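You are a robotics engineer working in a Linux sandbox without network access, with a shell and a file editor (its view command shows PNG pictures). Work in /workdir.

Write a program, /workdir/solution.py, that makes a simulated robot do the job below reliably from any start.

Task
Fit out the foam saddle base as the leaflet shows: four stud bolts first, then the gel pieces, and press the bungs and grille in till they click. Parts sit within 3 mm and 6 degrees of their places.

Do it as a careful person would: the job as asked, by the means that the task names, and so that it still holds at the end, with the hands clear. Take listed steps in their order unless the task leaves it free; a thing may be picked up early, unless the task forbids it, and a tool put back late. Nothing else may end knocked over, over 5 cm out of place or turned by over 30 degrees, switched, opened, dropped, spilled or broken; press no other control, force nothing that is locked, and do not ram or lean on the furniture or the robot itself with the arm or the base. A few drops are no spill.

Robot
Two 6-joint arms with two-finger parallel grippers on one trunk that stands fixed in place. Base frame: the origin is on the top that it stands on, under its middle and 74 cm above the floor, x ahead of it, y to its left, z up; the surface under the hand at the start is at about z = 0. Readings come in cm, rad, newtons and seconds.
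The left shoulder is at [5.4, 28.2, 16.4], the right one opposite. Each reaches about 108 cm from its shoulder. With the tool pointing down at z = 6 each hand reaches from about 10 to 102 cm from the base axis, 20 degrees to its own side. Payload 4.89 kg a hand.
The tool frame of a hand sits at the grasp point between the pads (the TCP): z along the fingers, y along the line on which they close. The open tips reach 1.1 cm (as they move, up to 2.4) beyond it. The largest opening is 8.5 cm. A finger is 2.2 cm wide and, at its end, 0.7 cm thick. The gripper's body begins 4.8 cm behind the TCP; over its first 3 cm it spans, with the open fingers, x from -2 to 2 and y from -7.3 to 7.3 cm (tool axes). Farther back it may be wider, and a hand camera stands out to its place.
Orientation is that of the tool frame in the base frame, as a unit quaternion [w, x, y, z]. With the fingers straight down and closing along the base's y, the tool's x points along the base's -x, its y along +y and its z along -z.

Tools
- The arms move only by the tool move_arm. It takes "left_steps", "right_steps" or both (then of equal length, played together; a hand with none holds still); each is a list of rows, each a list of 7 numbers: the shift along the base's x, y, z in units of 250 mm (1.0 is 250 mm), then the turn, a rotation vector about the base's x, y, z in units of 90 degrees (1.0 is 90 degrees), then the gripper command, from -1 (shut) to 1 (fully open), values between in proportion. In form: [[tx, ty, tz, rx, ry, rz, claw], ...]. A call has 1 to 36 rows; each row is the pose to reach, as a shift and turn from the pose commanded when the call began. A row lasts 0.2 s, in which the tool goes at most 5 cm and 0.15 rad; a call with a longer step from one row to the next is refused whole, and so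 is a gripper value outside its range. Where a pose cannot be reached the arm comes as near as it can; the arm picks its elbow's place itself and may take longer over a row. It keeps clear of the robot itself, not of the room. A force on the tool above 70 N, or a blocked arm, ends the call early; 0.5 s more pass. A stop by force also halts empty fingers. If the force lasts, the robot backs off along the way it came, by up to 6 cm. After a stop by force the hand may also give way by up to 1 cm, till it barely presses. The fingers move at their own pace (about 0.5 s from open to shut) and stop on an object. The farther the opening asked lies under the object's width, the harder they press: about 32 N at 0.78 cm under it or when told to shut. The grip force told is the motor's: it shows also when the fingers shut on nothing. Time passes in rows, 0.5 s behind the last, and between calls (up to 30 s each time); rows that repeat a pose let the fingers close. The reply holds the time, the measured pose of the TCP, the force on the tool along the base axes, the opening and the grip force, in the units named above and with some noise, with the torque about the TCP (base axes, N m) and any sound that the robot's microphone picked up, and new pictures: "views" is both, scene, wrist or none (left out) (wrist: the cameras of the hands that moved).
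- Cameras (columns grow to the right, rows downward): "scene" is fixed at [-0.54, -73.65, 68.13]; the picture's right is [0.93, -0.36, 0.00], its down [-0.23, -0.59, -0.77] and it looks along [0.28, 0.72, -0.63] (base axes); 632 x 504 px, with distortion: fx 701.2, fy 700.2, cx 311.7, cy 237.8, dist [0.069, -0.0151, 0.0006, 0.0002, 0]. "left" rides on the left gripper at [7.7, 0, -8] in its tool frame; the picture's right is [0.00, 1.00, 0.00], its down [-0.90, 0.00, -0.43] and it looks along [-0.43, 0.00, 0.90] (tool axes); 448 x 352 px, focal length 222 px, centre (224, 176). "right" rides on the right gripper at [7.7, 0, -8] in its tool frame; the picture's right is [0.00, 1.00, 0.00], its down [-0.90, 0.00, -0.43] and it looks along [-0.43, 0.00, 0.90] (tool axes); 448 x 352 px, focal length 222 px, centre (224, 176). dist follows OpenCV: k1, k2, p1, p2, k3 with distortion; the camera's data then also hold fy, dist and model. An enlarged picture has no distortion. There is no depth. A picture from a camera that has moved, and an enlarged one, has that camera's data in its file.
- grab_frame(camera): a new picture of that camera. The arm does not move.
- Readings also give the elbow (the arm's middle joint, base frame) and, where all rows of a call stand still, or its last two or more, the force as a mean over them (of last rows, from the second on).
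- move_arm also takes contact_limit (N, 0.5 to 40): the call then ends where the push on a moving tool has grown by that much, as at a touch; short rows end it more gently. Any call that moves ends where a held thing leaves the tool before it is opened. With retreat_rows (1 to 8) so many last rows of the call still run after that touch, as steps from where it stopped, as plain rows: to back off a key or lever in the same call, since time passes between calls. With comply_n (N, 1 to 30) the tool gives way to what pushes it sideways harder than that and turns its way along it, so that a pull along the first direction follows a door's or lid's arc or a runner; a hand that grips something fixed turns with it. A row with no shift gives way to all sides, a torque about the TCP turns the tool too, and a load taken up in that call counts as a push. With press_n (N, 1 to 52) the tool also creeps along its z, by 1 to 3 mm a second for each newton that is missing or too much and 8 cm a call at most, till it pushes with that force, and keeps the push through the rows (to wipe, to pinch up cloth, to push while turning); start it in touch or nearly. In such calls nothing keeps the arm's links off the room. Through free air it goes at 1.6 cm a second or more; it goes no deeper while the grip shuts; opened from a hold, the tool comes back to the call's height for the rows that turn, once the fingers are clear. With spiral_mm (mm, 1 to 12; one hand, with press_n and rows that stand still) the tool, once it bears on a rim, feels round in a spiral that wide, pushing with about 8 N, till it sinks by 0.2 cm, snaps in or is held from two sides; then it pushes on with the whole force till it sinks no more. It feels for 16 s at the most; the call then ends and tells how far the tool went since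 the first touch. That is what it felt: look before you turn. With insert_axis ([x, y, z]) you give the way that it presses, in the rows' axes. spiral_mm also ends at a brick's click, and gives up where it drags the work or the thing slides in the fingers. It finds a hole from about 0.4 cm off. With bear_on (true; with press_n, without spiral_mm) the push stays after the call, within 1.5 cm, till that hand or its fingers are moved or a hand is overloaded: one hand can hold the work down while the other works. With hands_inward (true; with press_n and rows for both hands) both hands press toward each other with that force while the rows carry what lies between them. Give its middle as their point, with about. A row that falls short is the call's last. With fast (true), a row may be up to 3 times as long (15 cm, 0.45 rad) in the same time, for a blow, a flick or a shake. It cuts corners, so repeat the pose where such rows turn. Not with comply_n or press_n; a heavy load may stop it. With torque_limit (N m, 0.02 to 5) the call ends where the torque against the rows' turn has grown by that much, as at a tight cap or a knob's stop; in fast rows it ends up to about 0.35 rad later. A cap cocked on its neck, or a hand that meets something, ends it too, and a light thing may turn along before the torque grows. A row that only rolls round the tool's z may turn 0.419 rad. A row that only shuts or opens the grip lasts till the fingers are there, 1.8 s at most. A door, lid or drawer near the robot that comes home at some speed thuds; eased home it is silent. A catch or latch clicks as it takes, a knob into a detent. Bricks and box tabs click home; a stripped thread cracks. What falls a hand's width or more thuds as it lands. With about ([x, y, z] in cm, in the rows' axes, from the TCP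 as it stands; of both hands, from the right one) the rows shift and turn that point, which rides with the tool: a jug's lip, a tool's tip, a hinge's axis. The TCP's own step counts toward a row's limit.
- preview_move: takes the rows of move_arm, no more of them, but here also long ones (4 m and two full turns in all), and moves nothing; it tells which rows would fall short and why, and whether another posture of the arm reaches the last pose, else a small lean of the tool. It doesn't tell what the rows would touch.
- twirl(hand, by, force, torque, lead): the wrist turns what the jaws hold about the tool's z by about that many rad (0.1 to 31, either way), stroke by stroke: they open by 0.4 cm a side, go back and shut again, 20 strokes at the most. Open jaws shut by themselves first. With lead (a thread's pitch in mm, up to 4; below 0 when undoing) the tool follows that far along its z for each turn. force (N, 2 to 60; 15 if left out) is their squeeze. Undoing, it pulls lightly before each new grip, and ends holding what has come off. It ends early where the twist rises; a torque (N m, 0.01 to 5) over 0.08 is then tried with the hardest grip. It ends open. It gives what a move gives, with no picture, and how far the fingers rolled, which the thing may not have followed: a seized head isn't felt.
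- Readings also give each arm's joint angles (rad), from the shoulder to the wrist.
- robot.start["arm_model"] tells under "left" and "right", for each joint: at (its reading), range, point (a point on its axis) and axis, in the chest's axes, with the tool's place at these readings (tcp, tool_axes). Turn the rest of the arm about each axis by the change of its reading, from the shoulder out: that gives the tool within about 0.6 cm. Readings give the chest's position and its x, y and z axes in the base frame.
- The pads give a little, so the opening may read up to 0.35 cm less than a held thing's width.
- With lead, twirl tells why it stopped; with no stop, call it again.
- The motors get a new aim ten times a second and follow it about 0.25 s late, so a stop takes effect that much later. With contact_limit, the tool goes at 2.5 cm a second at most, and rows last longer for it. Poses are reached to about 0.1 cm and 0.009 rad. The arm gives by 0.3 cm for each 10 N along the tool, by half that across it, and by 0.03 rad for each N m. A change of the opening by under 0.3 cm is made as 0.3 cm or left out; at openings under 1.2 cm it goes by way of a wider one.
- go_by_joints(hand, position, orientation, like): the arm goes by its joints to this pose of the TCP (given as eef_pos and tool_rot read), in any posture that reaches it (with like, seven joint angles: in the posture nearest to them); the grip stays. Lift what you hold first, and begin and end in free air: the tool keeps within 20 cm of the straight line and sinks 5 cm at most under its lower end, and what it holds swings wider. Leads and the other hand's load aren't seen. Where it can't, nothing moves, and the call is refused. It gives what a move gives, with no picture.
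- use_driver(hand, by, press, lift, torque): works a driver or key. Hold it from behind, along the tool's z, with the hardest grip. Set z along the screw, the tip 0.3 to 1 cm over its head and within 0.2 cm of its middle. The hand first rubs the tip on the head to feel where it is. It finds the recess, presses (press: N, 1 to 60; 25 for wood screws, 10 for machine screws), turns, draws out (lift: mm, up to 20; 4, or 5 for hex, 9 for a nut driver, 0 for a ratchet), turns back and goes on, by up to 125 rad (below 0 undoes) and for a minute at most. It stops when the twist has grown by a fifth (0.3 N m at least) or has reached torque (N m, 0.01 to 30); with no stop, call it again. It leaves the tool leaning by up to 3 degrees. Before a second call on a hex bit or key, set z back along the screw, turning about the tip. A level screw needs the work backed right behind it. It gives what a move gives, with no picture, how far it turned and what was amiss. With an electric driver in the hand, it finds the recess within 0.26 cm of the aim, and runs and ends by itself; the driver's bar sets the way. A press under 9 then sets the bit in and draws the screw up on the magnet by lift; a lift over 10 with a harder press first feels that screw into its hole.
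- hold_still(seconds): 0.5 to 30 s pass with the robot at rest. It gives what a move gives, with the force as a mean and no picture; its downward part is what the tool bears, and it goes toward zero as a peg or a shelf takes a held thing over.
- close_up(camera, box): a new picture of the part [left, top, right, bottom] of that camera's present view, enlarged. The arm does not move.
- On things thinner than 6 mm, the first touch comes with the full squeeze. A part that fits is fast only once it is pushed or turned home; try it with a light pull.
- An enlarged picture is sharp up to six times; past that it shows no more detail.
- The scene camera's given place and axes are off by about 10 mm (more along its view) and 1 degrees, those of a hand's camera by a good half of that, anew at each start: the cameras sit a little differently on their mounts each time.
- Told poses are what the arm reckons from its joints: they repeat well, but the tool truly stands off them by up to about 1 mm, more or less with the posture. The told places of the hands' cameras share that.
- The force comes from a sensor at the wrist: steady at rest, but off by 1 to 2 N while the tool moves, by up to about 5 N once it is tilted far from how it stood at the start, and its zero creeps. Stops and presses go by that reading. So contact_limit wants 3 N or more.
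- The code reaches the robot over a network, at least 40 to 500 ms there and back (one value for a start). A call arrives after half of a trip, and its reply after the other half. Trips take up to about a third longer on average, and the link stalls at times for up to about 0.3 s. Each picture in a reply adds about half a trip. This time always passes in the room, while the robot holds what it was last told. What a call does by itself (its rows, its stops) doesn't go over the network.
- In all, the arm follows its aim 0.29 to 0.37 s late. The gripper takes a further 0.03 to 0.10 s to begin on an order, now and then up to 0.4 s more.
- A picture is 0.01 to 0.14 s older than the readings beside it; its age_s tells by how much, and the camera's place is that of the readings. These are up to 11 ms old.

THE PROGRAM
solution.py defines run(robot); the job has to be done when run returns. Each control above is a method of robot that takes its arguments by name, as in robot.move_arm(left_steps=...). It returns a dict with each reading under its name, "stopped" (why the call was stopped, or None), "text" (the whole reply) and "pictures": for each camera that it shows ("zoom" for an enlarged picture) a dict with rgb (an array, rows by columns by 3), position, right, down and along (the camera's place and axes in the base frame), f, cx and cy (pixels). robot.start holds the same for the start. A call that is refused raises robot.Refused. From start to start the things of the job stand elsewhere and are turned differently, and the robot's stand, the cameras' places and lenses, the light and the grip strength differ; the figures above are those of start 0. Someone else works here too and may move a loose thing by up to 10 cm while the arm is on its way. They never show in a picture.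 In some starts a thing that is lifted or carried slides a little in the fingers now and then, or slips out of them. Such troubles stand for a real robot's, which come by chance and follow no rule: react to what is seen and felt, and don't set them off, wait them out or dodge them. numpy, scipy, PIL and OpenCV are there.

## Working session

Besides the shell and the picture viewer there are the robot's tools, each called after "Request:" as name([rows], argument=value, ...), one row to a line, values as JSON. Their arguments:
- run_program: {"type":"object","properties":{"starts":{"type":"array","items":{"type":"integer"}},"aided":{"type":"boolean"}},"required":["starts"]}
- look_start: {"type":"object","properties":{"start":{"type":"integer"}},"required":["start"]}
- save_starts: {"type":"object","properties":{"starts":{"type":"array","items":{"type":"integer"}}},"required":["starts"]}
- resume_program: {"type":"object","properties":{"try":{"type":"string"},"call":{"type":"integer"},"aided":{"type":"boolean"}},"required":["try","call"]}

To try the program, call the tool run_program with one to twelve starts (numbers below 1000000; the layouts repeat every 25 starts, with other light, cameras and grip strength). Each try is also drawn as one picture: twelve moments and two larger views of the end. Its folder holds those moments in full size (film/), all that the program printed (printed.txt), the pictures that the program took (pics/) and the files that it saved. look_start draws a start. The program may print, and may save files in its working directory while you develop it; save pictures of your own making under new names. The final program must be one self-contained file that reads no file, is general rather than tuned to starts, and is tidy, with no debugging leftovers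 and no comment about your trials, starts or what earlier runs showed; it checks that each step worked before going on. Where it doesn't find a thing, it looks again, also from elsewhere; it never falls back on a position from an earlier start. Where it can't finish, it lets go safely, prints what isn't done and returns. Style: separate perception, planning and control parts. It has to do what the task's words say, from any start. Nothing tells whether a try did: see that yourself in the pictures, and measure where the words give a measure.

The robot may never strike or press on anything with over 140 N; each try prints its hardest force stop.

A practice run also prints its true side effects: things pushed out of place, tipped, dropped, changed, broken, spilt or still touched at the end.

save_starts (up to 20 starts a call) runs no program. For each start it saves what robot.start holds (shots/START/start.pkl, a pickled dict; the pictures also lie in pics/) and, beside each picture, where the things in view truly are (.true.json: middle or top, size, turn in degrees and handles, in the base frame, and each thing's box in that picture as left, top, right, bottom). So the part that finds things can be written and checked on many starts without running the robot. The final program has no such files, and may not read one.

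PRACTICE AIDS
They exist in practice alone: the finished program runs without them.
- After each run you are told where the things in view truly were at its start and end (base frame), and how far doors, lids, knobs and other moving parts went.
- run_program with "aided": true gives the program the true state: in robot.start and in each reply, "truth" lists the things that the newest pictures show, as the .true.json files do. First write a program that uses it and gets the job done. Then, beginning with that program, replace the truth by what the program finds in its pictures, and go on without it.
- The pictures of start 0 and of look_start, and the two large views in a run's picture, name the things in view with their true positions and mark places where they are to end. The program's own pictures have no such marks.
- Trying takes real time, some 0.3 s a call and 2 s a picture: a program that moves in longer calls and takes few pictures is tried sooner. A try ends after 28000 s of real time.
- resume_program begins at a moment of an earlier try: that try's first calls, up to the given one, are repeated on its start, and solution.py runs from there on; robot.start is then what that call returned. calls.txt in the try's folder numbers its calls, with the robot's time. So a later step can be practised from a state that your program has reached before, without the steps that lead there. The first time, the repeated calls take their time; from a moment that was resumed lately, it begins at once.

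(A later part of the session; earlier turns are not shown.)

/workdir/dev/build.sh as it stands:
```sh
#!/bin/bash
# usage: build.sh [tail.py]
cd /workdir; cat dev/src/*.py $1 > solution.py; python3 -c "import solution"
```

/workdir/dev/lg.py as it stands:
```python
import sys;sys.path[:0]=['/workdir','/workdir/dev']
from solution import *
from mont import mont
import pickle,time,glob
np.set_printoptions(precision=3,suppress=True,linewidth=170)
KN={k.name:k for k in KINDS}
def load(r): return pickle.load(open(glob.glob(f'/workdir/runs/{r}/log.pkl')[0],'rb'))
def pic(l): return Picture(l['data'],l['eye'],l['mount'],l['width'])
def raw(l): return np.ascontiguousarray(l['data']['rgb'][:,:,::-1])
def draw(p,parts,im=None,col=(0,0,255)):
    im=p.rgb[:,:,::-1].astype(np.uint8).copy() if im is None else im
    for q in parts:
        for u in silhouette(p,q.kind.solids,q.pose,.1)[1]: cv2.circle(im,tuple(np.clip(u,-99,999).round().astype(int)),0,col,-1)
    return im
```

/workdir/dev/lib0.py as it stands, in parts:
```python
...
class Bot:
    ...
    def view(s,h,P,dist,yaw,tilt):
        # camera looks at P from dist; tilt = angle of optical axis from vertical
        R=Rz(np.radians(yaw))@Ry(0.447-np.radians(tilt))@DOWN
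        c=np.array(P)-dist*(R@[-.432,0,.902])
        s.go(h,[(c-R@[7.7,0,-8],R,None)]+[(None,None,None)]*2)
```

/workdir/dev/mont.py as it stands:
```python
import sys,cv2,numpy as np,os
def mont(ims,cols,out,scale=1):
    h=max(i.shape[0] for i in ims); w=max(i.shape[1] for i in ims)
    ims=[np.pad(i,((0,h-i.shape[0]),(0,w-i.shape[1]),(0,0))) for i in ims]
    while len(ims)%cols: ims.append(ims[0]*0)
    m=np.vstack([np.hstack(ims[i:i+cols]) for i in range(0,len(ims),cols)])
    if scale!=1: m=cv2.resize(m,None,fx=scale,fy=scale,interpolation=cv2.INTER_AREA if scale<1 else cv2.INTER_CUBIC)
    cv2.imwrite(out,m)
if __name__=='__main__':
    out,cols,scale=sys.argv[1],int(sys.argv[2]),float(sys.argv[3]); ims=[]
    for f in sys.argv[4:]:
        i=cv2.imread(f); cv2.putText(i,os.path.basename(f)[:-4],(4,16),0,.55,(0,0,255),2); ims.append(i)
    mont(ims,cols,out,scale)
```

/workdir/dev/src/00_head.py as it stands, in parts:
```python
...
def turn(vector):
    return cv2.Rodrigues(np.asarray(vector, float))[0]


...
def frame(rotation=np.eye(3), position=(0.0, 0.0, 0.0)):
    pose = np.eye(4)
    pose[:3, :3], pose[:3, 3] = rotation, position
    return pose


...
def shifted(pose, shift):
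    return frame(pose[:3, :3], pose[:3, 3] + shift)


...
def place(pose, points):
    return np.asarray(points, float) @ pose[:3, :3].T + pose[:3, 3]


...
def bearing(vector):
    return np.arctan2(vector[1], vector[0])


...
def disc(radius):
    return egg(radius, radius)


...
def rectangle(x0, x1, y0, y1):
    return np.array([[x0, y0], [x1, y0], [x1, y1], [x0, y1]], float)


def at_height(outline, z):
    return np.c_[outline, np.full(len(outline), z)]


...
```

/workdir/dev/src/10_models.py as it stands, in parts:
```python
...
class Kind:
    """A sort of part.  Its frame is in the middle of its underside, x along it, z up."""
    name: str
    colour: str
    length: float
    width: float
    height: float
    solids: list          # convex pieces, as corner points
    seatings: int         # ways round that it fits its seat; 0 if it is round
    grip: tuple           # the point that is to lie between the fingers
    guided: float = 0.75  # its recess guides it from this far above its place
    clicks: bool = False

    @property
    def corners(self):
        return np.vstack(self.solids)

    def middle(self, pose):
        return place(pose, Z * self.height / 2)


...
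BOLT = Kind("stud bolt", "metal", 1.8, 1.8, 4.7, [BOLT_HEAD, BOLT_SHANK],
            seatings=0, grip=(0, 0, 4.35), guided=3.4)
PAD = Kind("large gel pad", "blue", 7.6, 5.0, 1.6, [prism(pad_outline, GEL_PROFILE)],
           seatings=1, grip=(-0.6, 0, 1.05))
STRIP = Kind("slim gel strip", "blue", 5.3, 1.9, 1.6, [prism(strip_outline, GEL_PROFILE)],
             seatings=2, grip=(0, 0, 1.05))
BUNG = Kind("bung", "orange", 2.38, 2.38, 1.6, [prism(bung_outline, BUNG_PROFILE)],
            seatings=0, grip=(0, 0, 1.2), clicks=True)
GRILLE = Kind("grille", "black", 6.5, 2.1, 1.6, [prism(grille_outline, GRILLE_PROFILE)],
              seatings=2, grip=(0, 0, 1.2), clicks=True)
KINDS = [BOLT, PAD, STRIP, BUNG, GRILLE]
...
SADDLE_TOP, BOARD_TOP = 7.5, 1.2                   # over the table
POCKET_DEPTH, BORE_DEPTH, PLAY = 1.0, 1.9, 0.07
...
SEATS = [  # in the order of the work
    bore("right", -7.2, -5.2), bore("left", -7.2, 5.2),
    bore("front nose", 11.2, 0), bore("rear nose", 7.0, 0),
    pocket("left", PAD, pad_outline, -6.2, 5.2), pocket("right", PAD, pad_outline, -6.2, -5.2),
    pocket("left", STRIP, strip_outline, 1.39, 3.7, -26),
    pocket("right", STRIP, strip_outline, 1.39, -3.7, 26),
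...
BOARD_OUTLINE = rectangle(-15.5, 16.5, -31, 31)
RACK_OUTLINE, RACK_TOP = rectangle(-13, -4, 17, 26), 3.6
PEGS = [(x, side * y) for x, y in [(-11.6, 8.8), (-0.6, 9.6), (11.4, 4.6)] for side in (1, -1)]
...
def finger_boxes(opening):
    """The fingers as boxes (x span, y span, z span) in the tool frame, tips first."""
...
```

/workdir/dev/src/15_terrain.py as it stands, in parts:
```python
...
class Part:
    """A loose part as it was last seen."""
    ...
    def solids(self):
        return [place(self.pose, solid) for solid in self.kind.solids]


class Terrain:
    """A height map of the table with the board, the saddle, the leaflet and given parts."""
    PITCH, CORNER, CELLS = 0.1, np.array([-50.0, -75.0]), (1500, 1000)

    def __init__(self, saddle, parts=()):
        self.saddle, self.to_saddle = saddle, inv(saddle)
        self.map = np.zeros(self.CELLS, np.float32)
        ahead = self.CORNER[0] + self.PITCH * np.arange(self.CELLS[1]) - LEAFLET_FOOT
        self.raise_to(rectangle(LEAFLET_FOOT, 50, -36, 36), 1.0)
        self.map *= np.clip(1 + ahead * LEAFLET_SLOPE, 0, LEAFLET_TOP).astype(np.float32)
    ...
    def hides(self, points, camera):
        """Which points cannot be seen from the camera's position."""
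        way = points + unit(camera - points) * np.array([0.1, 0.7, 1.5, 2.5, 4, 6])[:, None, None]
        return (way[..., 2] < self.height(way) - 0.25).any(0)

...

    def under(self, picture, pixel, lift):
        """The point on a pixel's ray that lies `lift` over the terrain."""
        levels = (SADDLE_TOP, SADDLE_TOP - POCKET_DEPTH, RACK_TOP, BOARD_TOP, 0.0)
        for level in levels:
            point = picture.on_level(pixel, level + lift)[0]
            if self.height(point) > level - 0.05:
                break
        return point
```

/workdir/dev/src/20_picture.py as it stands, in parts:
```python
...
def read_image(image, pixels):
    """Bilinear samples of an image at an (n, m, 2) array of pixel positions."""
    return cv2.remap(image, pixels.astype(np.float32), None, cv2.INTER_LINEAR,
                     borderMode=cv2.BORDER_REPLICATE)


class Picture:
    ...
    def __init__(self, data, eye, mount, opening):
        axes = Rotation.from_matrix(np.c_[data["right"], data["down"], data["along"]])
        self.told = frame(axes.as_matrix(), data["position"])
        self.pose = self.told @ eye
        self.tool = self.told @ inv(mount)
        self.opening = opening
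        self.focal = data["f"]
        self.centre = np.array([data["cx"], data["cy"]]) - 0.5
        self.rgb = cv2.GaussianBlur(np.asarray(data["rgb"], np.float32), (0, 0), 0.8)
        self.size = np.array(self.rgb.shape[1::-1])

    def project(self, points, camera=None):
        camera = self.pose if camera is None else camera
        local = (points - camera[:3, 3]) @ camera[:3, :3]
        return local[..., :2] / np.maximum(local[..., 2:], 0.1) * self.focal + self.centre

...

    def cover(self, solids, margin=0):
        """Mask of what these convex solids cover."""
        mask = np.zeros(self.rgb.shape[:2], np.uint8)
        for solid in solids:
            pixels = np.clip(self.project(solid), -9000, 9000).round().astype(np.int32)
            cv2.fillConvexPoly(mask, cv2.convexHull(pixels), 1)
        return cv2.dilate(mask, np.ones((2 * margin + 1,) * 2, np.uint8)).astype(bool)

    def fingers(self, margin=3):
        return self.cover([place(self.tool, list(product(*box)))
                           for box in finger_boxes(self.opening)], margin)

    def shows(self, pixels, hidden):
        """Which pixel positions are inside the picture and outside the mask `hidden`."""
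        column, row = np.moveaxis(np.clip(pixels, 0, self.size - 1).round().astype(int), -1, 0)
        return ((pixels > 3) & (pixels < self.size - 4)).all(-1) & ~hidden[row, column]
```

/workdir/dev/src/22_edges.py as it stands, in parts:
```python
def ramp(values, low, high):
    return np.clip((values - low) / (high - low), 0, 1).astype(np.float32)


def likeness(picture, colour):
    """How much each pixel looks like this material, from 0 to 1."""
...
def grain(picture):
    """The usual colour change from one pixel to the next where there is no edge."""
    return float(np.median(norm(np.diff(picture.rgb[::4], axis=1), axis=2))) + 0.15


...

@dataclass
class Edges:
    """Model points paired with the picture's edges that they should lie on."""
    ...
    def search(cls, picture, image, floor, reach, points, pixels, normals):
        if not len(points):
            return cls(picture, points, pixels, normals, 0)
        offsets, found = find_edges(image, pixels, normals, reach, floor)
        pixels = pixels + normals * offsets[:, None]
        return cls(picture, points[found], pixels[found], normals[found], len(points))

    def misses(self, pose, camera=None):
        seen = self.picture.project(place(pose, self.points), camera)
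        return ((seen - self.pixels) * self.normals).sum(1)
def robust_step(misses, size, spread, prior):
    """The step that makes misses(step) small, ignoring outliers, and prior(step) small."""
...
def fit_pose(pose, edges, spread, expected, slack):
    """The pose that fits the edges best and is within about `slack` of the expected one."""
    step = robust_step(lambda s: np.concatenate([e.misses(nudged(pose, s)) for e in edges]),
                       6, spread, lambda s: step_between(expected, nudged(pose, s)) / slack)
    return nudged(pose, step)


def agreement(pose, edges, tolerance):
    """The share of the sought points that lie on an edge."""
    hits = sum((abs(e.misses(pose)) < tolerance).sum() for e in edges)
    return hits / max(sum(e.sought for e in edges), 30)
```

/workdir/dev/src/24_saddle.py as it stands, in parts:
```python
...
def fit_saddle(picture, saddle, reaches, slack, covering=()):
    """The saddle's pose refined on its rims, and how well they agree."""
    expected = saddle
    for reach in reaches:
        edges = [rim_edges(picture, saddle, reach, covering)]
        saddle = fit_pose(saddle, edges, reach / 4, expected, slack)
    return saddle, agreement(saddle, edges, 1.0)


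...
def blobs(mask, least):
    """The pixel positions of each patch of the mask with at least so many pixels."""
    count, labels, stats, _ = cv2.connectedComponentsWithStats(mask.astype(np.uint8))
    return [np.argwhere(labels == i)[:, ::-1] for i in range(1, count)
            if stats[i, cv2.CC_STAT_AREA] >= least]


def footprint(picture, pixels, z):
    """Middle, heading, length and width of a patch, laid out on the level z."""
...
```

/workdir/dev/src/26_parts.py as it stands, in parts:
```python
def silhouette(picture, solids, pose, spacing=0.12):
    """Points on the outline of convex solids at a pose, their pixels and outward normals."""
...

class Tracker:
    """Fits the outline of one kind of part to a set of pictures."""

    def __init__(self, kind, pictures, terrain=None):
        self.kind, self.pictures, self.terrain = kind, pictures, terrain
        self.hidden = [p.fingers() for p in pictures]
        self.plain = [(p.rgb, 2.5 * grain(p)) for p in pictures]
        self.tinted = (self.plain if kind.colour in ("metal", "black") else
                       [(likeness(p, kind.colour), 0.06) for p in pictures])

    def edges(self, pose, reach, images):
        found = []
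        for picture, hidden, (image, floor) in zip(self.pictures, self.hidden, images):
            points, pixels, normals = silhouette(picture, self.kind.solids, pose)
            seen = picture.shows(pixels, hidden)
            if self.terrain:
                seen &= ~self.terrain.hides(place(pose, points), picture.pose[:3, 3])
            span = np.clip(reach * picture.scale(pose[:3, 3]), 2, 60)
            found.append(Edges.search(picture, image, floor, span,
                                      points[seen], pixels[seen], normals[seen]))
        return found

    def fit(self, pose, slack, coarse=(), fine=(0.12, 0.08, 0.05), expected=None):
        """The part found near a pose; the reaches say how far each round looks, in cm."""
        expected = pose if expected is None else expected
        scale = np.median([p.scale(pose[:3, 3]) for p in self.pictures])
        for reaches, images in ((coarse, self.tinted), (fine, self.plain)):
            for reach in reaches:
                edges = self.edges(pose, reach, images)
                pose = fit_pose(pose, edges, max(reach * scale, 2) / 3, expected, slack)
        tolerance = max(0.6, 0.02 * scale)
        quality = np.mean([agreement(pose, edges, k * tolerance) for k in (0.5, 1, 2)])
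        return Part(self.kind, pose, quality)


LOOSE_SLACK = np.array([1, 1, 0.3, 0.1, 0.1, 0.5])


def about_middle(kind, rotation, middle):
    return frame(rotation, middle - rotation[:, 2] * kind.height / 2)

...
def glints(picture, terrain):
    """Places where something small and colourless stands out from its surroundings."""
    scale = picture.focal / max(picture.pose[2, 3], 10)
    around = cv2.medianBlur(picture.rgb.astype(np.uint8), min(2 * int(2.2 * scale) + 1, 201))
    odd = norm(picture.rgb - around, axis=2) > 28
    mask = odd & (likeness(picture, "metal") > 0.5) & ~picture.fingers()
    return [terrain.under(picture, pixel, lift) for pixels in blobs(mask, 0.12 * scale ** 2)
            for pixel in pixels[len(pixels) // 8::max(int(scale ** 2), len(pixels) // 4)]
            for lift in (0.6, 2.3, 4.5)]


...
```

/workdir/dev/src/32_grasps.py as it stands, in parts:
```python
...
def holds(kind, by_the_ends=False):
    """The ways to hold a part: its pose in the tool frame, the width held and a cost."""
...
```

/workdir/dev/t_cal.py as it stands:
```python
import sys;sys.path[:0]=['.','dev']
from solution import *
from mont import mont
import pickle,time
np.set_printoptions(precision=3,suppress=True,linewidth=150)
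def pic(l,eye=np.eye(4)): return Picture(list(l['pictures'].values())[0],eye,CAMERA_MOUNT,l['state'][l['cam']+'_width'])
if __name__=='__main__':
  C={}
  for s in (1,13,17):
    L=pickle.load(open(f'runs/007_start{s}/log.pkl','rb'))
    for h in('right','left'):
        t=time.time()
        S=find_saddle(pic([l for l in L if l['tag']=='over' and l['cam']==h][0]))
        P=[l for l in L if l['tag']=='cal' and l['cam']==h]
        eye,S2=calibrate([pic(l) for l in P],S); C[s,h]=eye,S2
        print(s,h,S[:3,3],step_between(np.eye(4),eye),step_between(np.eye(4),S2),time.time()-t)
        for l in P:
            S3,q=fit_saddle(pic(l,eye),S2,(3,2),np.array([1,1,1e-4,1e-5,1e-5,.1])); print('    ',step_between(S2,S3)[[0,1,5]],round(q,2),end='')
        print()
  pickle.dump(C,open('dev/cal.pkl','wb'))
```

View /workdir/view/a.png

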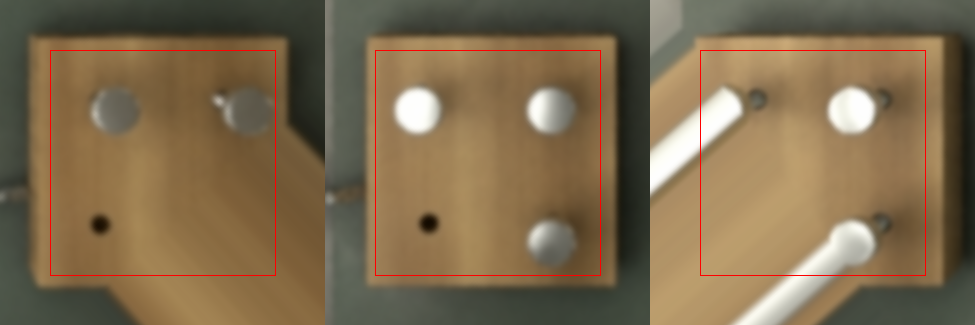

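```bash
cd /workdir && python3 - <<'EOF'
p='/workdir/dev/src/10_models.py'; s=open(p).read()
s=s.replace("rectangle(-13, -4, 17, 26), 3.6","rectangle(-13.5, -3.5, 16.5, 26.5), 3.5")
open(p,'w').write(s)

p='/workdir/dev/src/20_picture.py'; s=open(p).read()
s=s.replace('''    def fingers(self, margin=3):
        return self.cover([place(self.tool, list(product(*box)))
                           for box in finger_boxes(self.opening)], margin)

''','').replace('''        self.opening = opening
''','').replace('''        self.size = np.array(self.rgb.shape[1::-1])
''','''        self.size = np.array(self.rgb.shape[1::-1])
        boxes = [place(self.tool, list(product(*box))) for box in finger_boxes(opening)]
        self.fingers = self.cover(boxes, 2 + int(self.focal / 200))
''')
s=s.replace('''    def cover(''','''    @property
    def table_scale(self):
        return self.focal * max(-self.pose[2, 2], 0.7) / max(self.pose[2, 3] - 2, 10)

    def cover(''')
open(p,'w').write(s)
p='/workdir/dev/src/24_saddle.py'; s=open(p).read()
s=s.replace("picture.fingers()","picture.fingers")
open(p,'w').write(s)

p='/workdir/dev/src/26_parts.py'; s=open(p).read()
s=s[:s.index("class Tracker")]+'''class Tracker:
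    """Fits the outline of one kind of part to a set of pictures."""

    def __init__(self, kind, pictures, terrain=None):
        self.kind, self.pictures, self.terrain = kind, pictures, terrain
        self.likeness = [likeness(p, kind.colour) for p in pictures]
        self.plain = [(p.rgb, 2.5 * grain(p)) for p in pictures]
        self.tinted = (self.plain if kind.colour in ("metal", "black") else
                       [(image, 0.06) for image in self.likeness])

    def visible(self, picture, points):
        seen = picture.shows(picture.project(points), picture.fingers)
        return seen & ~self.terrain.hides(points, picture.pose[:3, 3]) if self.terrain else seen

    def edges(self, pose, reach, images):
        found = []
        for picture, (image, floor) in zip(self.pictures, images):
            points, pixels, normals = silhouette(picture, self.kind.solids, pose)
            seen = self.visible(picture, place(pose, points))
            span = np.clip(reach * picture.scale(pose[:3, 3]), 2, 60)
            found.append(Edges.search(picture, image, floor, span,
                                      points[seen], pixels[seen], normals[seen]))
        return found

    def filling(self, pose):
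        """How much of the inside of the outline has the part's colour."""
        inside = place(pose, np.vstack([0.6 * s[::3] + 0.4 * s.mean(0) for s in self.kind.solids]))
        samples = np.concatenate([
            read_image(image, picture.project(inside)[None])[0, self.visible(picture, inside)]
            for picture, image in zip(self.pictures, self.likeness)])
        return samples.mean() if len(samples) else 0.0

    def fit(self, pose, slack, coarse=(), fine=(0.12, 0.08, 0.05)):
        """The part found near a pose; the reaches say how far each round looks, in cm."""
        expected, slack = pose, np.array(slack)
        scale = np.median([p.scale(pose[:3, 3]) for p in self.pictures])
        for reaches, images in ((coarse, self.tinted), (fine, self.plain)):
            for reach in reaches:
                edges = self.edges(pose, reach, images)
                pose = fit_pose(pose, edges, max(reach * scale, 2) / 3, expected, slack)
        tolerance = max(0.6, 0.02 * scale)
        quality = np.mean([agreement(pose, edges, k * tolerance) for k in (0.5, 1, 2)])
        return Part(self.kind, pose, float(quality * ramp(self.filling(pose), 0.15, 0.55)))


def about_middle(kind, rotation, middle):
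    return frame(rotation, middle - rotation[:, 2] * kind.height / 2)


def rest_turns(kind, yaw):
    """The ways in which a part may lie along a heading, the upright ones first."""
    if kind is BUNG:
        return [np.eye(3)] + [turn(Z * a) @ turn(Y * np.pi / 2) for a in np.arange(4) * np.pi / 4]
    if kind is PAD:
        return [turn(Z * (yaw + way)) @ turn(X * roll) for roll in (0, np.pi) for way in (0, np.pi)]
    return [turn(Z * yaw) @ turn(X * roll * np.pi / 2) for roll in (0, 1, -1, 2)]


def find_coloured(tracker, wanted):
    """Parts of a kind that stands out by its colour, at places where wanted(point) holds."""
    kind, parts = tracker.kind, []
    for picture, like in zip(tracker.pictures, tracker.likeness):
        scale = picture.table_scale
        brush = cv2.getStructuringElement(cv2.MORPH_ELLIPSE, (2 * int(0.2 * scale) + 1,) * 2)
        for level in (0.5, 0.95, 0.15):
            mask = ((like > level) & ~picture.fingers).astype(np.uint8)
            mask = cv2.morphologyEx(mask, cv2.MORPH_CLOSE, brush)
            for pixels in blobs(cv2.morphologyEx(mask, cv2.MORPH_OPEN, brush), scale ** 2):
                z = tracker.terrain.under(picture, pixels.mean(0), kind.height / 2)[2]
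                middle, yaw, length, width = footprint(picture, pixels, z)
                known = any(norm(middle - p.middle) < 1.8 and p.quality > 0.75 for p in parts)
                if (-1.3 < length - kind.length < 2.2 and -1.2 < width - kind.width < 1.8
                        and wanted(middle) and not known):
                    parts += [tracker.fit(about_middle(kind, rotation, middle),
                                          (1, 1, 0.3, 0.1, 0.1, 0.5), (0.6, 0.4, 0.3, 0.2))
                              for rotation in rest_turns(kind, yaw)]
    return parts


def edge_field(picture):
    """Edge direction as a doubled angle, at most 1 long however strong the edge is."""
    dx, dy = (cv2.Sobel(picture.rgb, cv2.CV_32F, *order) / 8 for order in ((1, 0), (0, 1)))
    blur = 0.07 * picture.table_scale
    doubled = cv2.GaussianBlur(np.dstack([(dx * dx - dy * dy).sum(2), 2 * (dx * dy).sum(2)]),
                               (0, 0), blur)
    energy = cv2.GaussianBlur((dx * dx + dy * dy).sum(2), (0, 0), blur) + (3 * grain(picture)) ** 2
    return (doubled[..., 0] + 1j * doubled[..., 1]) / energy * ~picture.fingers


def glints(picture, metal, terrain):
    """Places where something small and colourless stands out from its surroundings."""
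    scale = picture.table_scale
    around = cv2.medianBlur(picture.rgb.astype(np.uint8), min(2 * int(2.2 * scale) + 1, 201))
    mask = (norm(picture.rgb - around, axis=2) > 22) & (metal > 0.5) & ~picture.fingers
    return [terrain.under(picture, pixel, lift) for pixels in blobs(mask, 0.12 * scale ** 2)
            for pixel in pixels[len(pixels) // 8::max(int(scale ** 2), len(pixels) // 4)]
            for lift in (0.6, 2.3, 4.5)]


def standing_stances(levels):
    """Rotations and middle heights of a bolt that stands on its tip on one of these levels."""
    return [(np.eye(3), level + BOLT.height / 2) for level in {min(z, BOARD_TOP) for z in levels}]


def fallen_stances(levels):
    """The same for a bolt that stands on its head, lies, or leans over a step."""
    stances = []
    for level in levels:
        leans = [(81, 0.65)]
        if any(0.5 < other - level < 1.5 for other in levels):
            leans += [(105, 1.4), (65, 1.3)]
        stances += [(turn(X * np.pi), level + BOLT.height / 2)]
        stances += [(turn(Z * yaw) @ turn(Y * np.radians(tilt)), level + height)
                    for tilt, height in leans for yaw in np.radians(range(0, 360, 9))]
    return stances


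def slide_bolt(views, pose, shifts):
    """Of these shifts of a bolt, the one that best matches the views, with its score."""
    sums, weights = np.zeros((2, 2, len(shifts)))
    standing = pose[2, 2] > 0.9
    for picture, edges, metal in views:
        points, pixels, normals = silhouette(picture, BOLT.solids[:2 - standing], pose, 0.3)
        cores = place(pose, [BOLT.grip, Z * 2])
        slide = picture.project(cores[0] + shifts) - picture.project(cores[0])
        at = (np.r_[pixels, picture.project(cores)] + slide[:, None]).round().astype(int)
        inside = ((at >= 0) & (at < picture.size)).all(2)
        rows, columns = at[..., 1] * inside, at[..., 0] * inside
        match = (edges[rows, columns] * inside)[:, :-2] * (normals @ (1, -1j)) ** 2
        for i, piece in enumerate((points[:, 2] >= 4, points[:, 2] < 4)):
            sums[i] += match[:, piece].real.sum(1) * (0.3 + 0.7 * metal[rows, columns][:, i - 2])
            weights[i] += inside[:, :-2][:, piece].sum(1)
    scores = (sums / (weights + 8))[:2 - (abs(pose[2, 2]) > 0.9)].min(0)
    return scores.max(), shifted(pose, shifts[scores.argmax()])


def find_bolts(tracker, wanted, stances):
    """Bolts, found by sliding their outline over the edges around each glint."""
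    terrain, cell, guesses = tracker.terrain, 3.0, []
    views = [(p, edge_field(p), metal) for p, metal in zip(tracker.pictures, tracker.likeness)]
    cells = {tuple(np.round(spot[:2] / cell)) for picture, _, metal in views
             for spot in glints(picture, metal, terrain) if wanted(spot)}
    shifts = at_height(list(product(np.arange(-cell / 2, cell / 2, 0.15), repeat=2)), 0)
    for spot in (np.r_[np.array(index) * cell, 0] for index in sorted(cells)):
        corners = spot + shifts[::21] + Z * (terrain.height(spot) + 2)
        near = [view for view in views if tracker.visible(view[0], corners).any()]
        scored = [slide_bolt(near, about_middle(BOLT, rotation, spot + Z * height), shifts)
                  for rotation, height in stances(terrain.levels_near(spot))]
        guesses += sorted(scored, key=lambda guess: -guess[0])[:3]
    parts = []
    for score, pose in sorted(guesses, key=lambda guess: -guess[0])[:30]:
        tilt = 0.003 if pose[2, 2] > 0.9 else 0.1
        if score > 0.2:
            parts.append(tracker.fit(pose, (0.5, 0.5, 0.1, tilt, tilt, 0.01), (0.25, 0.2)))
    return parts


def find_parts(kind, pictures, terrain, wanted, count):
    """Up to `count` parts of a kind at places where wanted(point) holds, the surest first."""
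    def best_of(fits, least):
        kept = []
        for part in sorted(fits, key=lambda p: -p.quality - 0.04 * p.upright):
            if part.quality > least and wanted(part.middle) and not any(map(part.overlaps, kept)):
                kept.append(part)
        return kept[:count]

    tracker = Tracker(kind, pictures, terrain)
    if kind is not BOLT:
        return best_of(find_coloured(tracker, wanted), 0.45)
    fits = find_bolts(tracker, wanted, standing_stances)
    if len(best_of(fits, 0.62)) < count:
        fits += find_bolts(tracker, wanted, fallen_stances)
    return best_of(fits, 0.42)


'''
open(p,'w').write(s)

p='/workdir/dev/src/15_terrain.py'; s=open(p).read()
s=s.replace('''for solid in self.kind.solids]

''','''for solid in self.kind.solids]

    @property
    def upright(self):
        return self.pose[2, 2] > 0.8

    def overlaps(self, other):
        mine, theirs = (place(p.pose, np.linspace((0, 0, 0.5), p.kind.grip, 5)) for p in (self, other))
        reach = 0.7 if self.kind is BOLT else 0.8 * self.kind.width
        return norm(mine[:, None] - theirs, axis=2).min() < reach or norm(mine[-1] - theirs[-1]) < 1.5

''',1)
s=s.replace('''    def under(''','''    def levels_near(self, point):
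        heights = self.height(point + at_height(np.r_[disc(1.5), disc(4)], 0))
        return [level for level in LEVELS if (abs(heights - level) < 0.05).any()]

    def under(''').replace('''        levels = (SADDLE_TOP, SADDLE_TOP - POCKET_DEPTH, RACK_TOP, BOARD_TOP, 0.0)
        for level in levels:''','''        for level in LEVELS:''').replace('''class Terrain:''','''LEVELS = (SADDLE_TOP, SADDLE_TOP - POCKET_DEPTH, RACK_TOP, BOARD_TOP, 0.0)


class Terrain:''')
open(p,'w').write(s)
EOF
dev/build.sh; cat > dev/t_sv.py <<'EOF'
from t_cal import *
C=pickle.load(open('dev/cal.pkl','rb'))
NM={'stud bolt':BOLT,'large gel pad':PAD,'slim gel strip':STRIP,'orange bung':BUNG,'vent grille':GRILLE}
def show(q,T):
    t=min([t for t in T if NM.get(t['name']) is q.kind],key=lambda t:norm(q.middle-t['centre']),default=None)
    print('   ',q.kind.name[-5:],q.middle.round(1),'tilt %.0f q %.2f'%(np.degrees(np.arccos(q.pose[2,2].clip(-1,1))),q.quality),'|',*(((q.middle-t['centre']).round(2),round((np.degrees(bearing(q.pose[:3,0]))-t['yaw'])%180-90),t['tilt']) if t and norm(q.middle-t['centre'])<2 else ['FALSE']))
if __name__=='__main__':
  for s in (13,17):
    L=pickle.load(open(f'runs/007_start{s}/log.pkl','rb'))
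    for h in('right','left'):
        eye,S=C[s,h]; ls=[l for l in L if l['tag']=='survey' and l['cam']==h]; P=[pic(l,eye) for l in ls]; ter=Terrain(S)
        T=[t for l in ls for t in l['truth']]; t=time.time()
        for k in KINDS:
            for q in find_parts(k,P,ter,ter.in_work_area,sum(x.kind is k for x in SEATS)): show(q,T)
        print(s,h,round(time.time()-t,1)); t=time.time()
        ls=[l for l in L if l['tag']=='close' and l['cam']==h]
        for a,b in zip(ls[::2],ls[1::2]):
            th=a['thing']; F=find_parts(NM[th['name']],[pic(a,eye),pic(b,eye)],ter,lambda p:norm((p-th['centre'])[:2])<3,1)
            for q in F: show(q,T)
            if not F: print('MISS',th)
        print('close',round(time.time()-t,1))
EOF
python3 dev/t_sv.py
```

```text
     bolt [29.1 19.   3.6] tilt 0 q 0.59 | [0.05 0.02 0.  ] 0 0
     bolt [29.1 24.   3.6] tilt 0 q 0.54 | [ 0.06 -0.03  0.  ] 0 0
     bolt [24.  19.   3.6] tilt 0 q 0.52 | [ 0.03  0.01 -0.03] 0 0
     bolt [18.8 23.4  0.2] tilt 79 q 0.49 | [-0.41 -0.08 -1.25] -4 105
    bung [47.8 27.6  1.9] tilt 3 q 0.84 | [ 0.04  0.1  -0.13] 4 0
    bung [36.6 17.1  2. ] tilt 7 q 0.72 | [ 0.08  0.07 -0.02] -7 0
    rille [41.4 18.6  2. ] tilt 108 q 0.62 | [0.49 0.11 0.02] 0 0
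13 right 25.3
MISS {'name': 'stud bolt', 'centre': [24.0, 19.0, 3.6], 'size': [1.8, 1.8, 4.7], 'yaw': -90.0, 'tilt': 0, 'foot_top_z': [1.2, 5.9]}
MISS {'name': 'stud bolt', 'centre': [19.2, 23.5, 1.4], 'size': [1.8, 1.8, 4.7], 'yaw': -95.0, 'tilt': 105, 'foot_top_z': [-0.4, 3.2]}
MISS {'name': 'stud bolt', 'centre': [29.0, 19.0, 3.6], 'size': [1.8, 1.8, 4.7], 'yaw': -90.0, 'tilt': 0, 'foot_top_z': [1.2, 5.9]}
MISS {'name': 'stud bolt', 'centre': [29.0, 24.0, 3.6], 'size': [1.8, 1.8, 4.7], 'yaw': -90.0, 'tilt': 0, 'foot_top_z': [1.2, 5.9]}
MISS {'name': 'orange bung', 'centre': [36.5, 17.0, 2.0], 'size': [2.4, 2.4, 1.6], 'yaw': -90.0, 'tilt': 0, 'foot_top_z': [1.2, 2.8]}
    bung [47.9 27.5  2. ] tilt 3 q 0.76 | [0.05 0.01 0.03] -10 0
    rille [41.  18.5  2.1] tilt 179 q 0.88 | [0.07 0.02 0.06] 0 0
close 0.7
     bolt [ 52.3 -28.1   1.2] tilt 104 q 0.52 | FALSE
     bolt [51.8  9.   1.8] tilt 103 q 0.51 | FALSE
    l pad [ 29.2 -32.    1.4] tilt 23 q 0.87 | [-0.08 -0.28 -0.41] 0 24
    l pad [ 25.5 -17.1   1.7] tilt 175 q 0.56 | [ 0.02 -0.09 -0.3 ] -1 0
    strip [ 37.  -22.1   1.9] tilt 6 q 0.70 | [ 0.01 -0.13 -0.09] -1 0
    strip [ 42.1 -16.3   2.3] tilt 4 q 0.60 | [-0.04 -0.05  0.28] -1 0
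13 left 20.2
MISS {'name': 'large gel pad', 'centre': [25.5, -17.0, 2.0], 'size': [5.0, 7.6, 1.6], 'yaw': -70.0, 'tilt': 0, 'foot_top_z': [1.2, 2.8]}
MISS {'name': 'large gel pad', 'centre': [29.3, -31.7, 1.8], 'size': [5.0, 7.6, 1.6], 'yaw': -78.0, 'tilt': 24, 'foot_top_z': [-0.3, 3.8]}
MISS {'name': 'slim gel strip', 'centre': [42.1, -16.2, 2.0], 'size': [1.9, 5.3, 1.6], 'yaw': -156.0, 'tilt': 0, 'foot_top_z': [1.2, 2.8]}
MISS {'name': 'slim gel strip', 'centre': [37.0, -22.0, 2.0], 'size': [1.9, 5.3, 1.6], 'yaw': -102.0, 'tilt': 0, 'foot_top_z': [1.2, 2.8]}
close 0.1
     bolt [20.1 21.5  3.5] tilt 0 q 0.60 | [-0.01  0.11 -0.08] -57 0
     bolt [29.  24.1  3.6] tilt 0 q 0.56 | [-0.01  0.07 -0.  ] 0 0
     bolt [29.3 15.6  3.6] tilt 0 q 0.56 | [-0.01  0.07  0.04] -74 0
     bolt [14.8 27.   2.4] tilt 0 q 0.53 | [0.04 0.05 0.04] 54 0
    bung [38.7 23.9  2. ] tilt 3 q 0.85 | [-0.03  0.14  0.  ] 60 0
    bung [36.5 17.1  2. ] tilt 3 q 0.75 | [-0.02  0.14 -0.  ] -18 0
    rille [45.  17.1  2.1] tilt 175 q 0.77 | [-0.03  0.09  0.12] -1 0
17 right 23.0
MISS {'name': 'stud bolt', 'centre': [20.1, 21.4, 3.6], 'size': [1.8, 1.8, 4.7], 'yaw': -33.0, 'tilt': 0, 'foot_top_z': [1.2, 5.9]}
MISS {'name': 'stud bolt', 'centre': [14.8, 26.9, 2.4], 'size': [1.8, 1.8, 4.7], 'yaw': -144.0, 'tilt': 0, 'foot_top_z': [0.0, 4.7]}
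MISS {'name': 'stud bolt', 'centre': [29.3, 15.5, 3.6], 'size': [1.8, 1.8, 4.7], 'yaw': 164.0, 'tilt': 0, 'foot_top_z': [1.2, 5.9]}
MISS {'name': 'stud bolt', 'centre': [29.0, 24.0, 3.6], 'size': [1.8, 1.8, 4.7], 'yaw': -90.0, 'tilt': 0, 'foot_top_z': [1.2, 5.9]}
MISS {'name': 'orange bung', 'centre': [36.5, 17.0, 2.0], 'size': [2.4, 2.4, 1.6], 'yaw': -90.0, 'tilt': 0, 'foot_top_z': [1.2, 2.8]}
MISS {'name': 'orange bung', 'centre': [38.7, 23.8, 2.0], 'size': [2.4, 2.4, 1.6], 'yaw': -161.0, 'tilt': 0, 'foot_top_z': [1.2, 2.8]}
MISS {'name': 'vent grille', 'centre': [45.0, 17.0, 2.0], 'size': [2.1, 6.5, 1.6], 'yaw': -75.0, 'tilt': 0, 'foot_top_z': [1.2, 2.8]}
close 0.5
     bolt [5.1 3.6 2.4] tilt 180 q 0.61 | FALSE
     bolt [  1.  -37.4   2.4] tilt 0 q 0.53 | FALSE
     bolt [22.7  1.2  8.4] tilt 98 q 0.53 | FALSE
     bolt [20.9 -1.9  8.4] tilt 82 q 0.46 | FALSE
    l pad [16.7 -9.2  1.3] tilt 7 q 0.74 | [-0.01  0.08 -0.13] 2 11
    l pad [ 25.6 -30.4   1.8] tilt 4 q 0.71 | [ 0.02 -0.06 -0.24] 1 0
    strip [ 37.1 -33.5   1.1] tilt 89 q 0.89 | [0.1  0.12 0.09] 2 90
    strip [ 38.  -16.5   2.2] tilt 98 q 0.61 | [-0.03  0.1   0.22] 2 0
17 left 15.5
    l pad [16.7 -9.3  1.4] tilt 11 q 0.75 | [0.01 0.04 0.02] 2 11
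    l pad [ 25.6 -30.3   2. ] tilt 1 q 0.67 | [-0.    0.03  0.03] 1 0
    strip [ 38.  -16.6   2. ] tilt 0 q 0.84 | [0.01 0.04 0.01] 0 0
    strip [ 37.1 -33.5   0.9] tilt 89 q 0.81 | [ 0.05  0.05 -0.08] 0 90
close 1.1
```

```bash
cd /workdir && python3 - <<'EOF'
p='/workdir/dev/src/22_edges.py'; s=open(p).read()
s=s.replace('''        pixels = pixels + normals * offsets[:, None]
''','''        pixels = pixels + normals * offsets[:, None]
        across, along = (change_across(image, pixels, way)
                         for way in (normals, normals[:, ::-1] * (1, -1)))
        found &= along < 0.5 * across
''').replace('''@dataclass
class Edges''','''def change_across(image, pixels, ways):
    before, after = read_image(image, np.array([pixels - 1.5 * ways, pixels + 1.5 * ways]))
    return norm((after - before).reshape(len(pixels), -1), axis=1)


@dataclass
class Edges''')
a=s.index("def agreement")
s=s[:a]+'''def agreement(pose, edges, tolerance):
    """The share of the sought points that lie on an edge, if each view may be a little off."""
    hits = 0
    for view in edges:
        misses = view.misses(pose)
        shift = robust_step(lambda s: misses + view.normals @ s, 2, tolerance, lambda s: s)
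        hits += np.exp(-((misses + view.normals @ shift) / tolerance) ** 2).sum()
    return hits / max(sum(view.sought for view in edges), 30)


'''
open(p,'w').write(s)
p='/workdir/dev/src/26_parts.py'; s=open(p).read()
s=s.replace('''        tolerance = max(0.6, 0.02 * scale)
        quality = np.mean([agreement(pose, edges, k * tolerance) for k in (0.5, 1, 2)])
''','''        quality = agreement(pose, edges, 0.6 + 0.008 * scale)
''')
open(p,'w').write(s)
p='/workdir/dev/src/24_saddle.py'; s=open(p).read()
s=s.replace("agreement(saddle, edges, 1.0)","agreement(saddle, edges, 1.2)")
open(p,'w').write(s)
p='/workdir/dev/t_sv.py'; s=open(p).read()
s=s.replace("            if not F: print('MISS',th)\n","")
open(p,'w').write(s)
EOF
dev/build.sh; python3 dev/t_cal.py | cut -c1-200| head -4;  python3 dev/t_sv.py; python3 - <<'EOF'
import sys;sys.path[:0]=['.','dev']
import pickle,numpy as np
from mont import mont
L=pickle.load(open('runs/007_start13/log.pkl','rb'))
mont([np.ascontiguousarray(list(l['pictures'].values())[0]['rgb'][:,:,::-1]) for l in L[8:20]],6,'view/a.png',.4)
EOF
```

```text
1 right [25.321  5.419  7.2  ] [ 0.238 -0.458 -0.506  0.001 -0.011  0.011] [24.979  5.007  7.5   -0.     0.    -0.001] 0.7780594825744629
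     [ 0.002 -0.01  -0.   ] 0.97     [-0.005 -0.003  0.   ] 0.97     [ 0.001  0.012 -0.   ] 0.97     [ 0.008 -0.004 -0.   ] 0.96
1 left [24.035  4.72   7.606] [-0.287  0.241  0.081 -0.008  0.008  0.001] [24.57   4.471  7.5   -0.    -0.     0.038] 0.7881639003753662
     [0.007 0.004 0.   ] 0.97     [-0.009  0.012 -0.   ] 0.97     [ 0.007 -0.021  0.   ] 0.96     [ 0.015  0.002 -0.001] 0.96
     bolt [29.1 19.   3.6] tilt 0 q 0.57 | [0.05 0.01 0.01] 0 0
     bolt [24.  19.   3.5] tilt 0 q 0.51 | [ 0.04  0.01 -0.07] 0 0
    bung [47.8 27.6  1.9] tilt 4 q 0.81 | [ 0.04  0.07 -0.08] 6 0
    bung [36.6 17.1  2. ] tilt 7 q 0.74 | [ 0.09  0.07 -0.  ] -16 0
    rille [41.4 18.6  2.1] tilt 72 q 0.51 | [0.46 0.09 0.14] 0 0
13 right 23.9
    bung [47.9 27.5  2. ] tilt 3 q 0.72 | [ 0.06  0.02 -0.  ] -11 0
    rille [41.  18.5  2.1] tilt 179 q 0.86 | [0.06 0.02 0.07] 0 0
close 0.8
     bolt [51.9  9.   1.8] tilt 107 q 0.46 | FALSE
     bolt [ 47.5 -31.5   1.3] tilt 111 q 0.45 | FALSE
     bolt [ 52.2 -28.2   1.4] tilt 105 q 0.43 | FALSE
    l pad [ 29.2 -32.    1.4] tilt 23 q 0.80 | [-0.09 -0.27 -0.4 ] -1 24
    l pad [ 25.5 -17.1   2. ] tilt 7 q 0.52 | [ 0.01 -0.08 -0.04] -1 0
    strip [ 37.  -22.1   1.9] tilt 5 q 0.66 | [ 0.01 -0.14 -0.11] -2 0
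    strip [ 42.1 -16.3   2.3] tilt 4 q 0.59 | [-0.03 -0.06  0.25] -1 0
13 left 27.6
close 0.1
     bolt [29.3 15.6  3.6] tilt 0 q 0.49 | [-0.01  0.08  0.04] -74 0
     bolt [29.  24.1  3.6] tilt 0 q 0.45 | [-0.    0.09 -0.01] 0 0
     bolt [14.8 27.   2.5] tilt 0 q 0.43 | [0.05 0.06 0.06] 54 0
    bung [38.7 23.9  2. ] tilt 3 q 0.76 | [-0.03  0.13  0.01] 73 0
    bung [36.5 17.1  2. ] tilt 3 q 0.74 | [-0.02  0.14  0.  ] -29 0
    rille [45.  16.9  2. ] tilt 28 q 0.56 | [ 0.03 -0.08 -0.03] -1 0
17 right 35.0
close 0.6
     bolt [5.  3.6 2.4] tilt 180 q 0.54 | FALSE
    l pad [16.7 -9.2  1.3] tilt 8 q 0.74 | [-0.01  0.08 -0.1 ] 2 11
    l pad [ 25.6 -30.4   1.8] tilt 4 q 0.73 | [ 0.03 -0.06 -0.24] 1 0
    strip [ 37.1 -33.6   0.7] tilt 15 q 0.78 | [ 0.11  0.02 -0.27] 0 90
    strip [ 38.1 -16.5   1.8] tilt 4 q 0.53 | [ 0.1   0.12 -0.22] 1 0
17 left 21.7
    l pad [16.7 -9.3  1.4] tilt 11 q 0.75 | [0.01 0.03 0.02] 2 11
    l pad [ 25.6 -30.3   2. ] tilt 1 q 0.83 | [-0.    0.03  0.03] 1 0
    strip [ 38.  -16.6   2. ] tilt 0 q 0.89 | [0.01 0.03 0.01] 0 0
    strip [ 37.  -33.5   0.8] tilt 89 q 0.77 | [ 0.04  0.07 -0.24] 0 90
close 0.6
```

View /workdir/view/a.png

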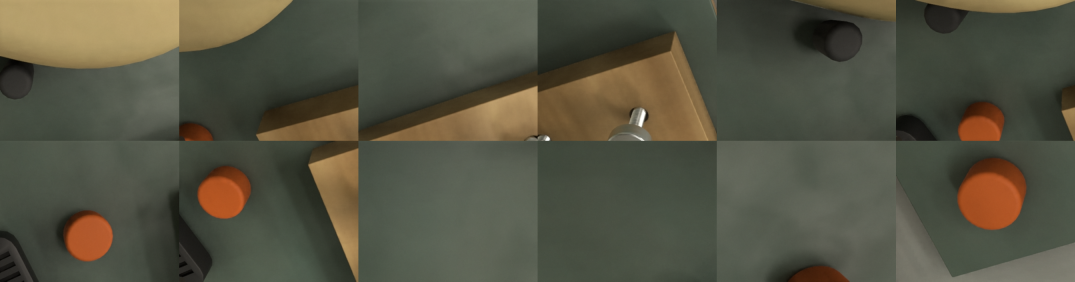

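```bash
cd /workdir && cat >> dev/lg.py <<'EOF'
def crops(tr,part,size=300):
    ims=[]
    for e in tr.edges(part.pose,.05,tr.plain):
        p=e.picture; c=p.project(part.middle); r=(max(part.kind.length,part.kind.height)/2+.7)*p.scale(part.middle); k=size/2/r
        if not e.sought: continue
        im=cv2.warpAffine(p.rgb[:,:,::-1].astype(np.uint8),np.array([[k,0,size/2-k*c[0]],[0,k,size/2-k*c[1]]]),(size,size),flags=cv2.INTER_CUBIC)
        for u in silhouette(p,part.kind.solids,part.pose)[1]: cv2.circle(im,tuple(((u-c)*k+size/2).round().astype(int)),0,(0,0,255),-1)
        for u in e.pixels: cv2.circle(im,tuple(((u-c)*k+size/2).round().astype(int)),1,(0,255,0),-1)
        cv2.putText(im,'%.2f'%agreement(part.pose,[e],.6+.008*p.scale(part.middle)),(3,14),0,.5,(0,255,255)); ims.append(im)
    return ims
EOF
python3 - <<'EOF'
import sys;sys.path[:0]=['.','dev']
from t_sv import *
from lg import crops
L=pickle.load(open(f'runs/007_start13/log.pkl','rb')); ims=[]
for h,k,c,yaw in(('right',BOLT,(24,19,3.55),0),('right',GRILLE,(40.9,18.5,2),None),('left',PAD,(25.5,-17,2),20),('left',STRIP,(42.1,-16.2,2),-66)):
    eye,S=C[13,h]; ls=[l for l in L if l['tag']=='survey' and l['cam']==h]; P=[pic(l,eye) for l in ls]; tr=Tracker(k,P,Terrain(S))
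    if yaw is None: yaw=[t['yaw']+90 for l in ls for t in l['truth'] if 'grille' in t['name']][0]
    f=tr.fit(about_middle(k,turn(Z*np.radians(yaw)),np.array(c)),(1,1,.01,.001,.001,.1),(.25,.2)); ims+=crops(tr,f)
mont(ims,4,'view/a.png')
EOF
```

```text
(no output)
```

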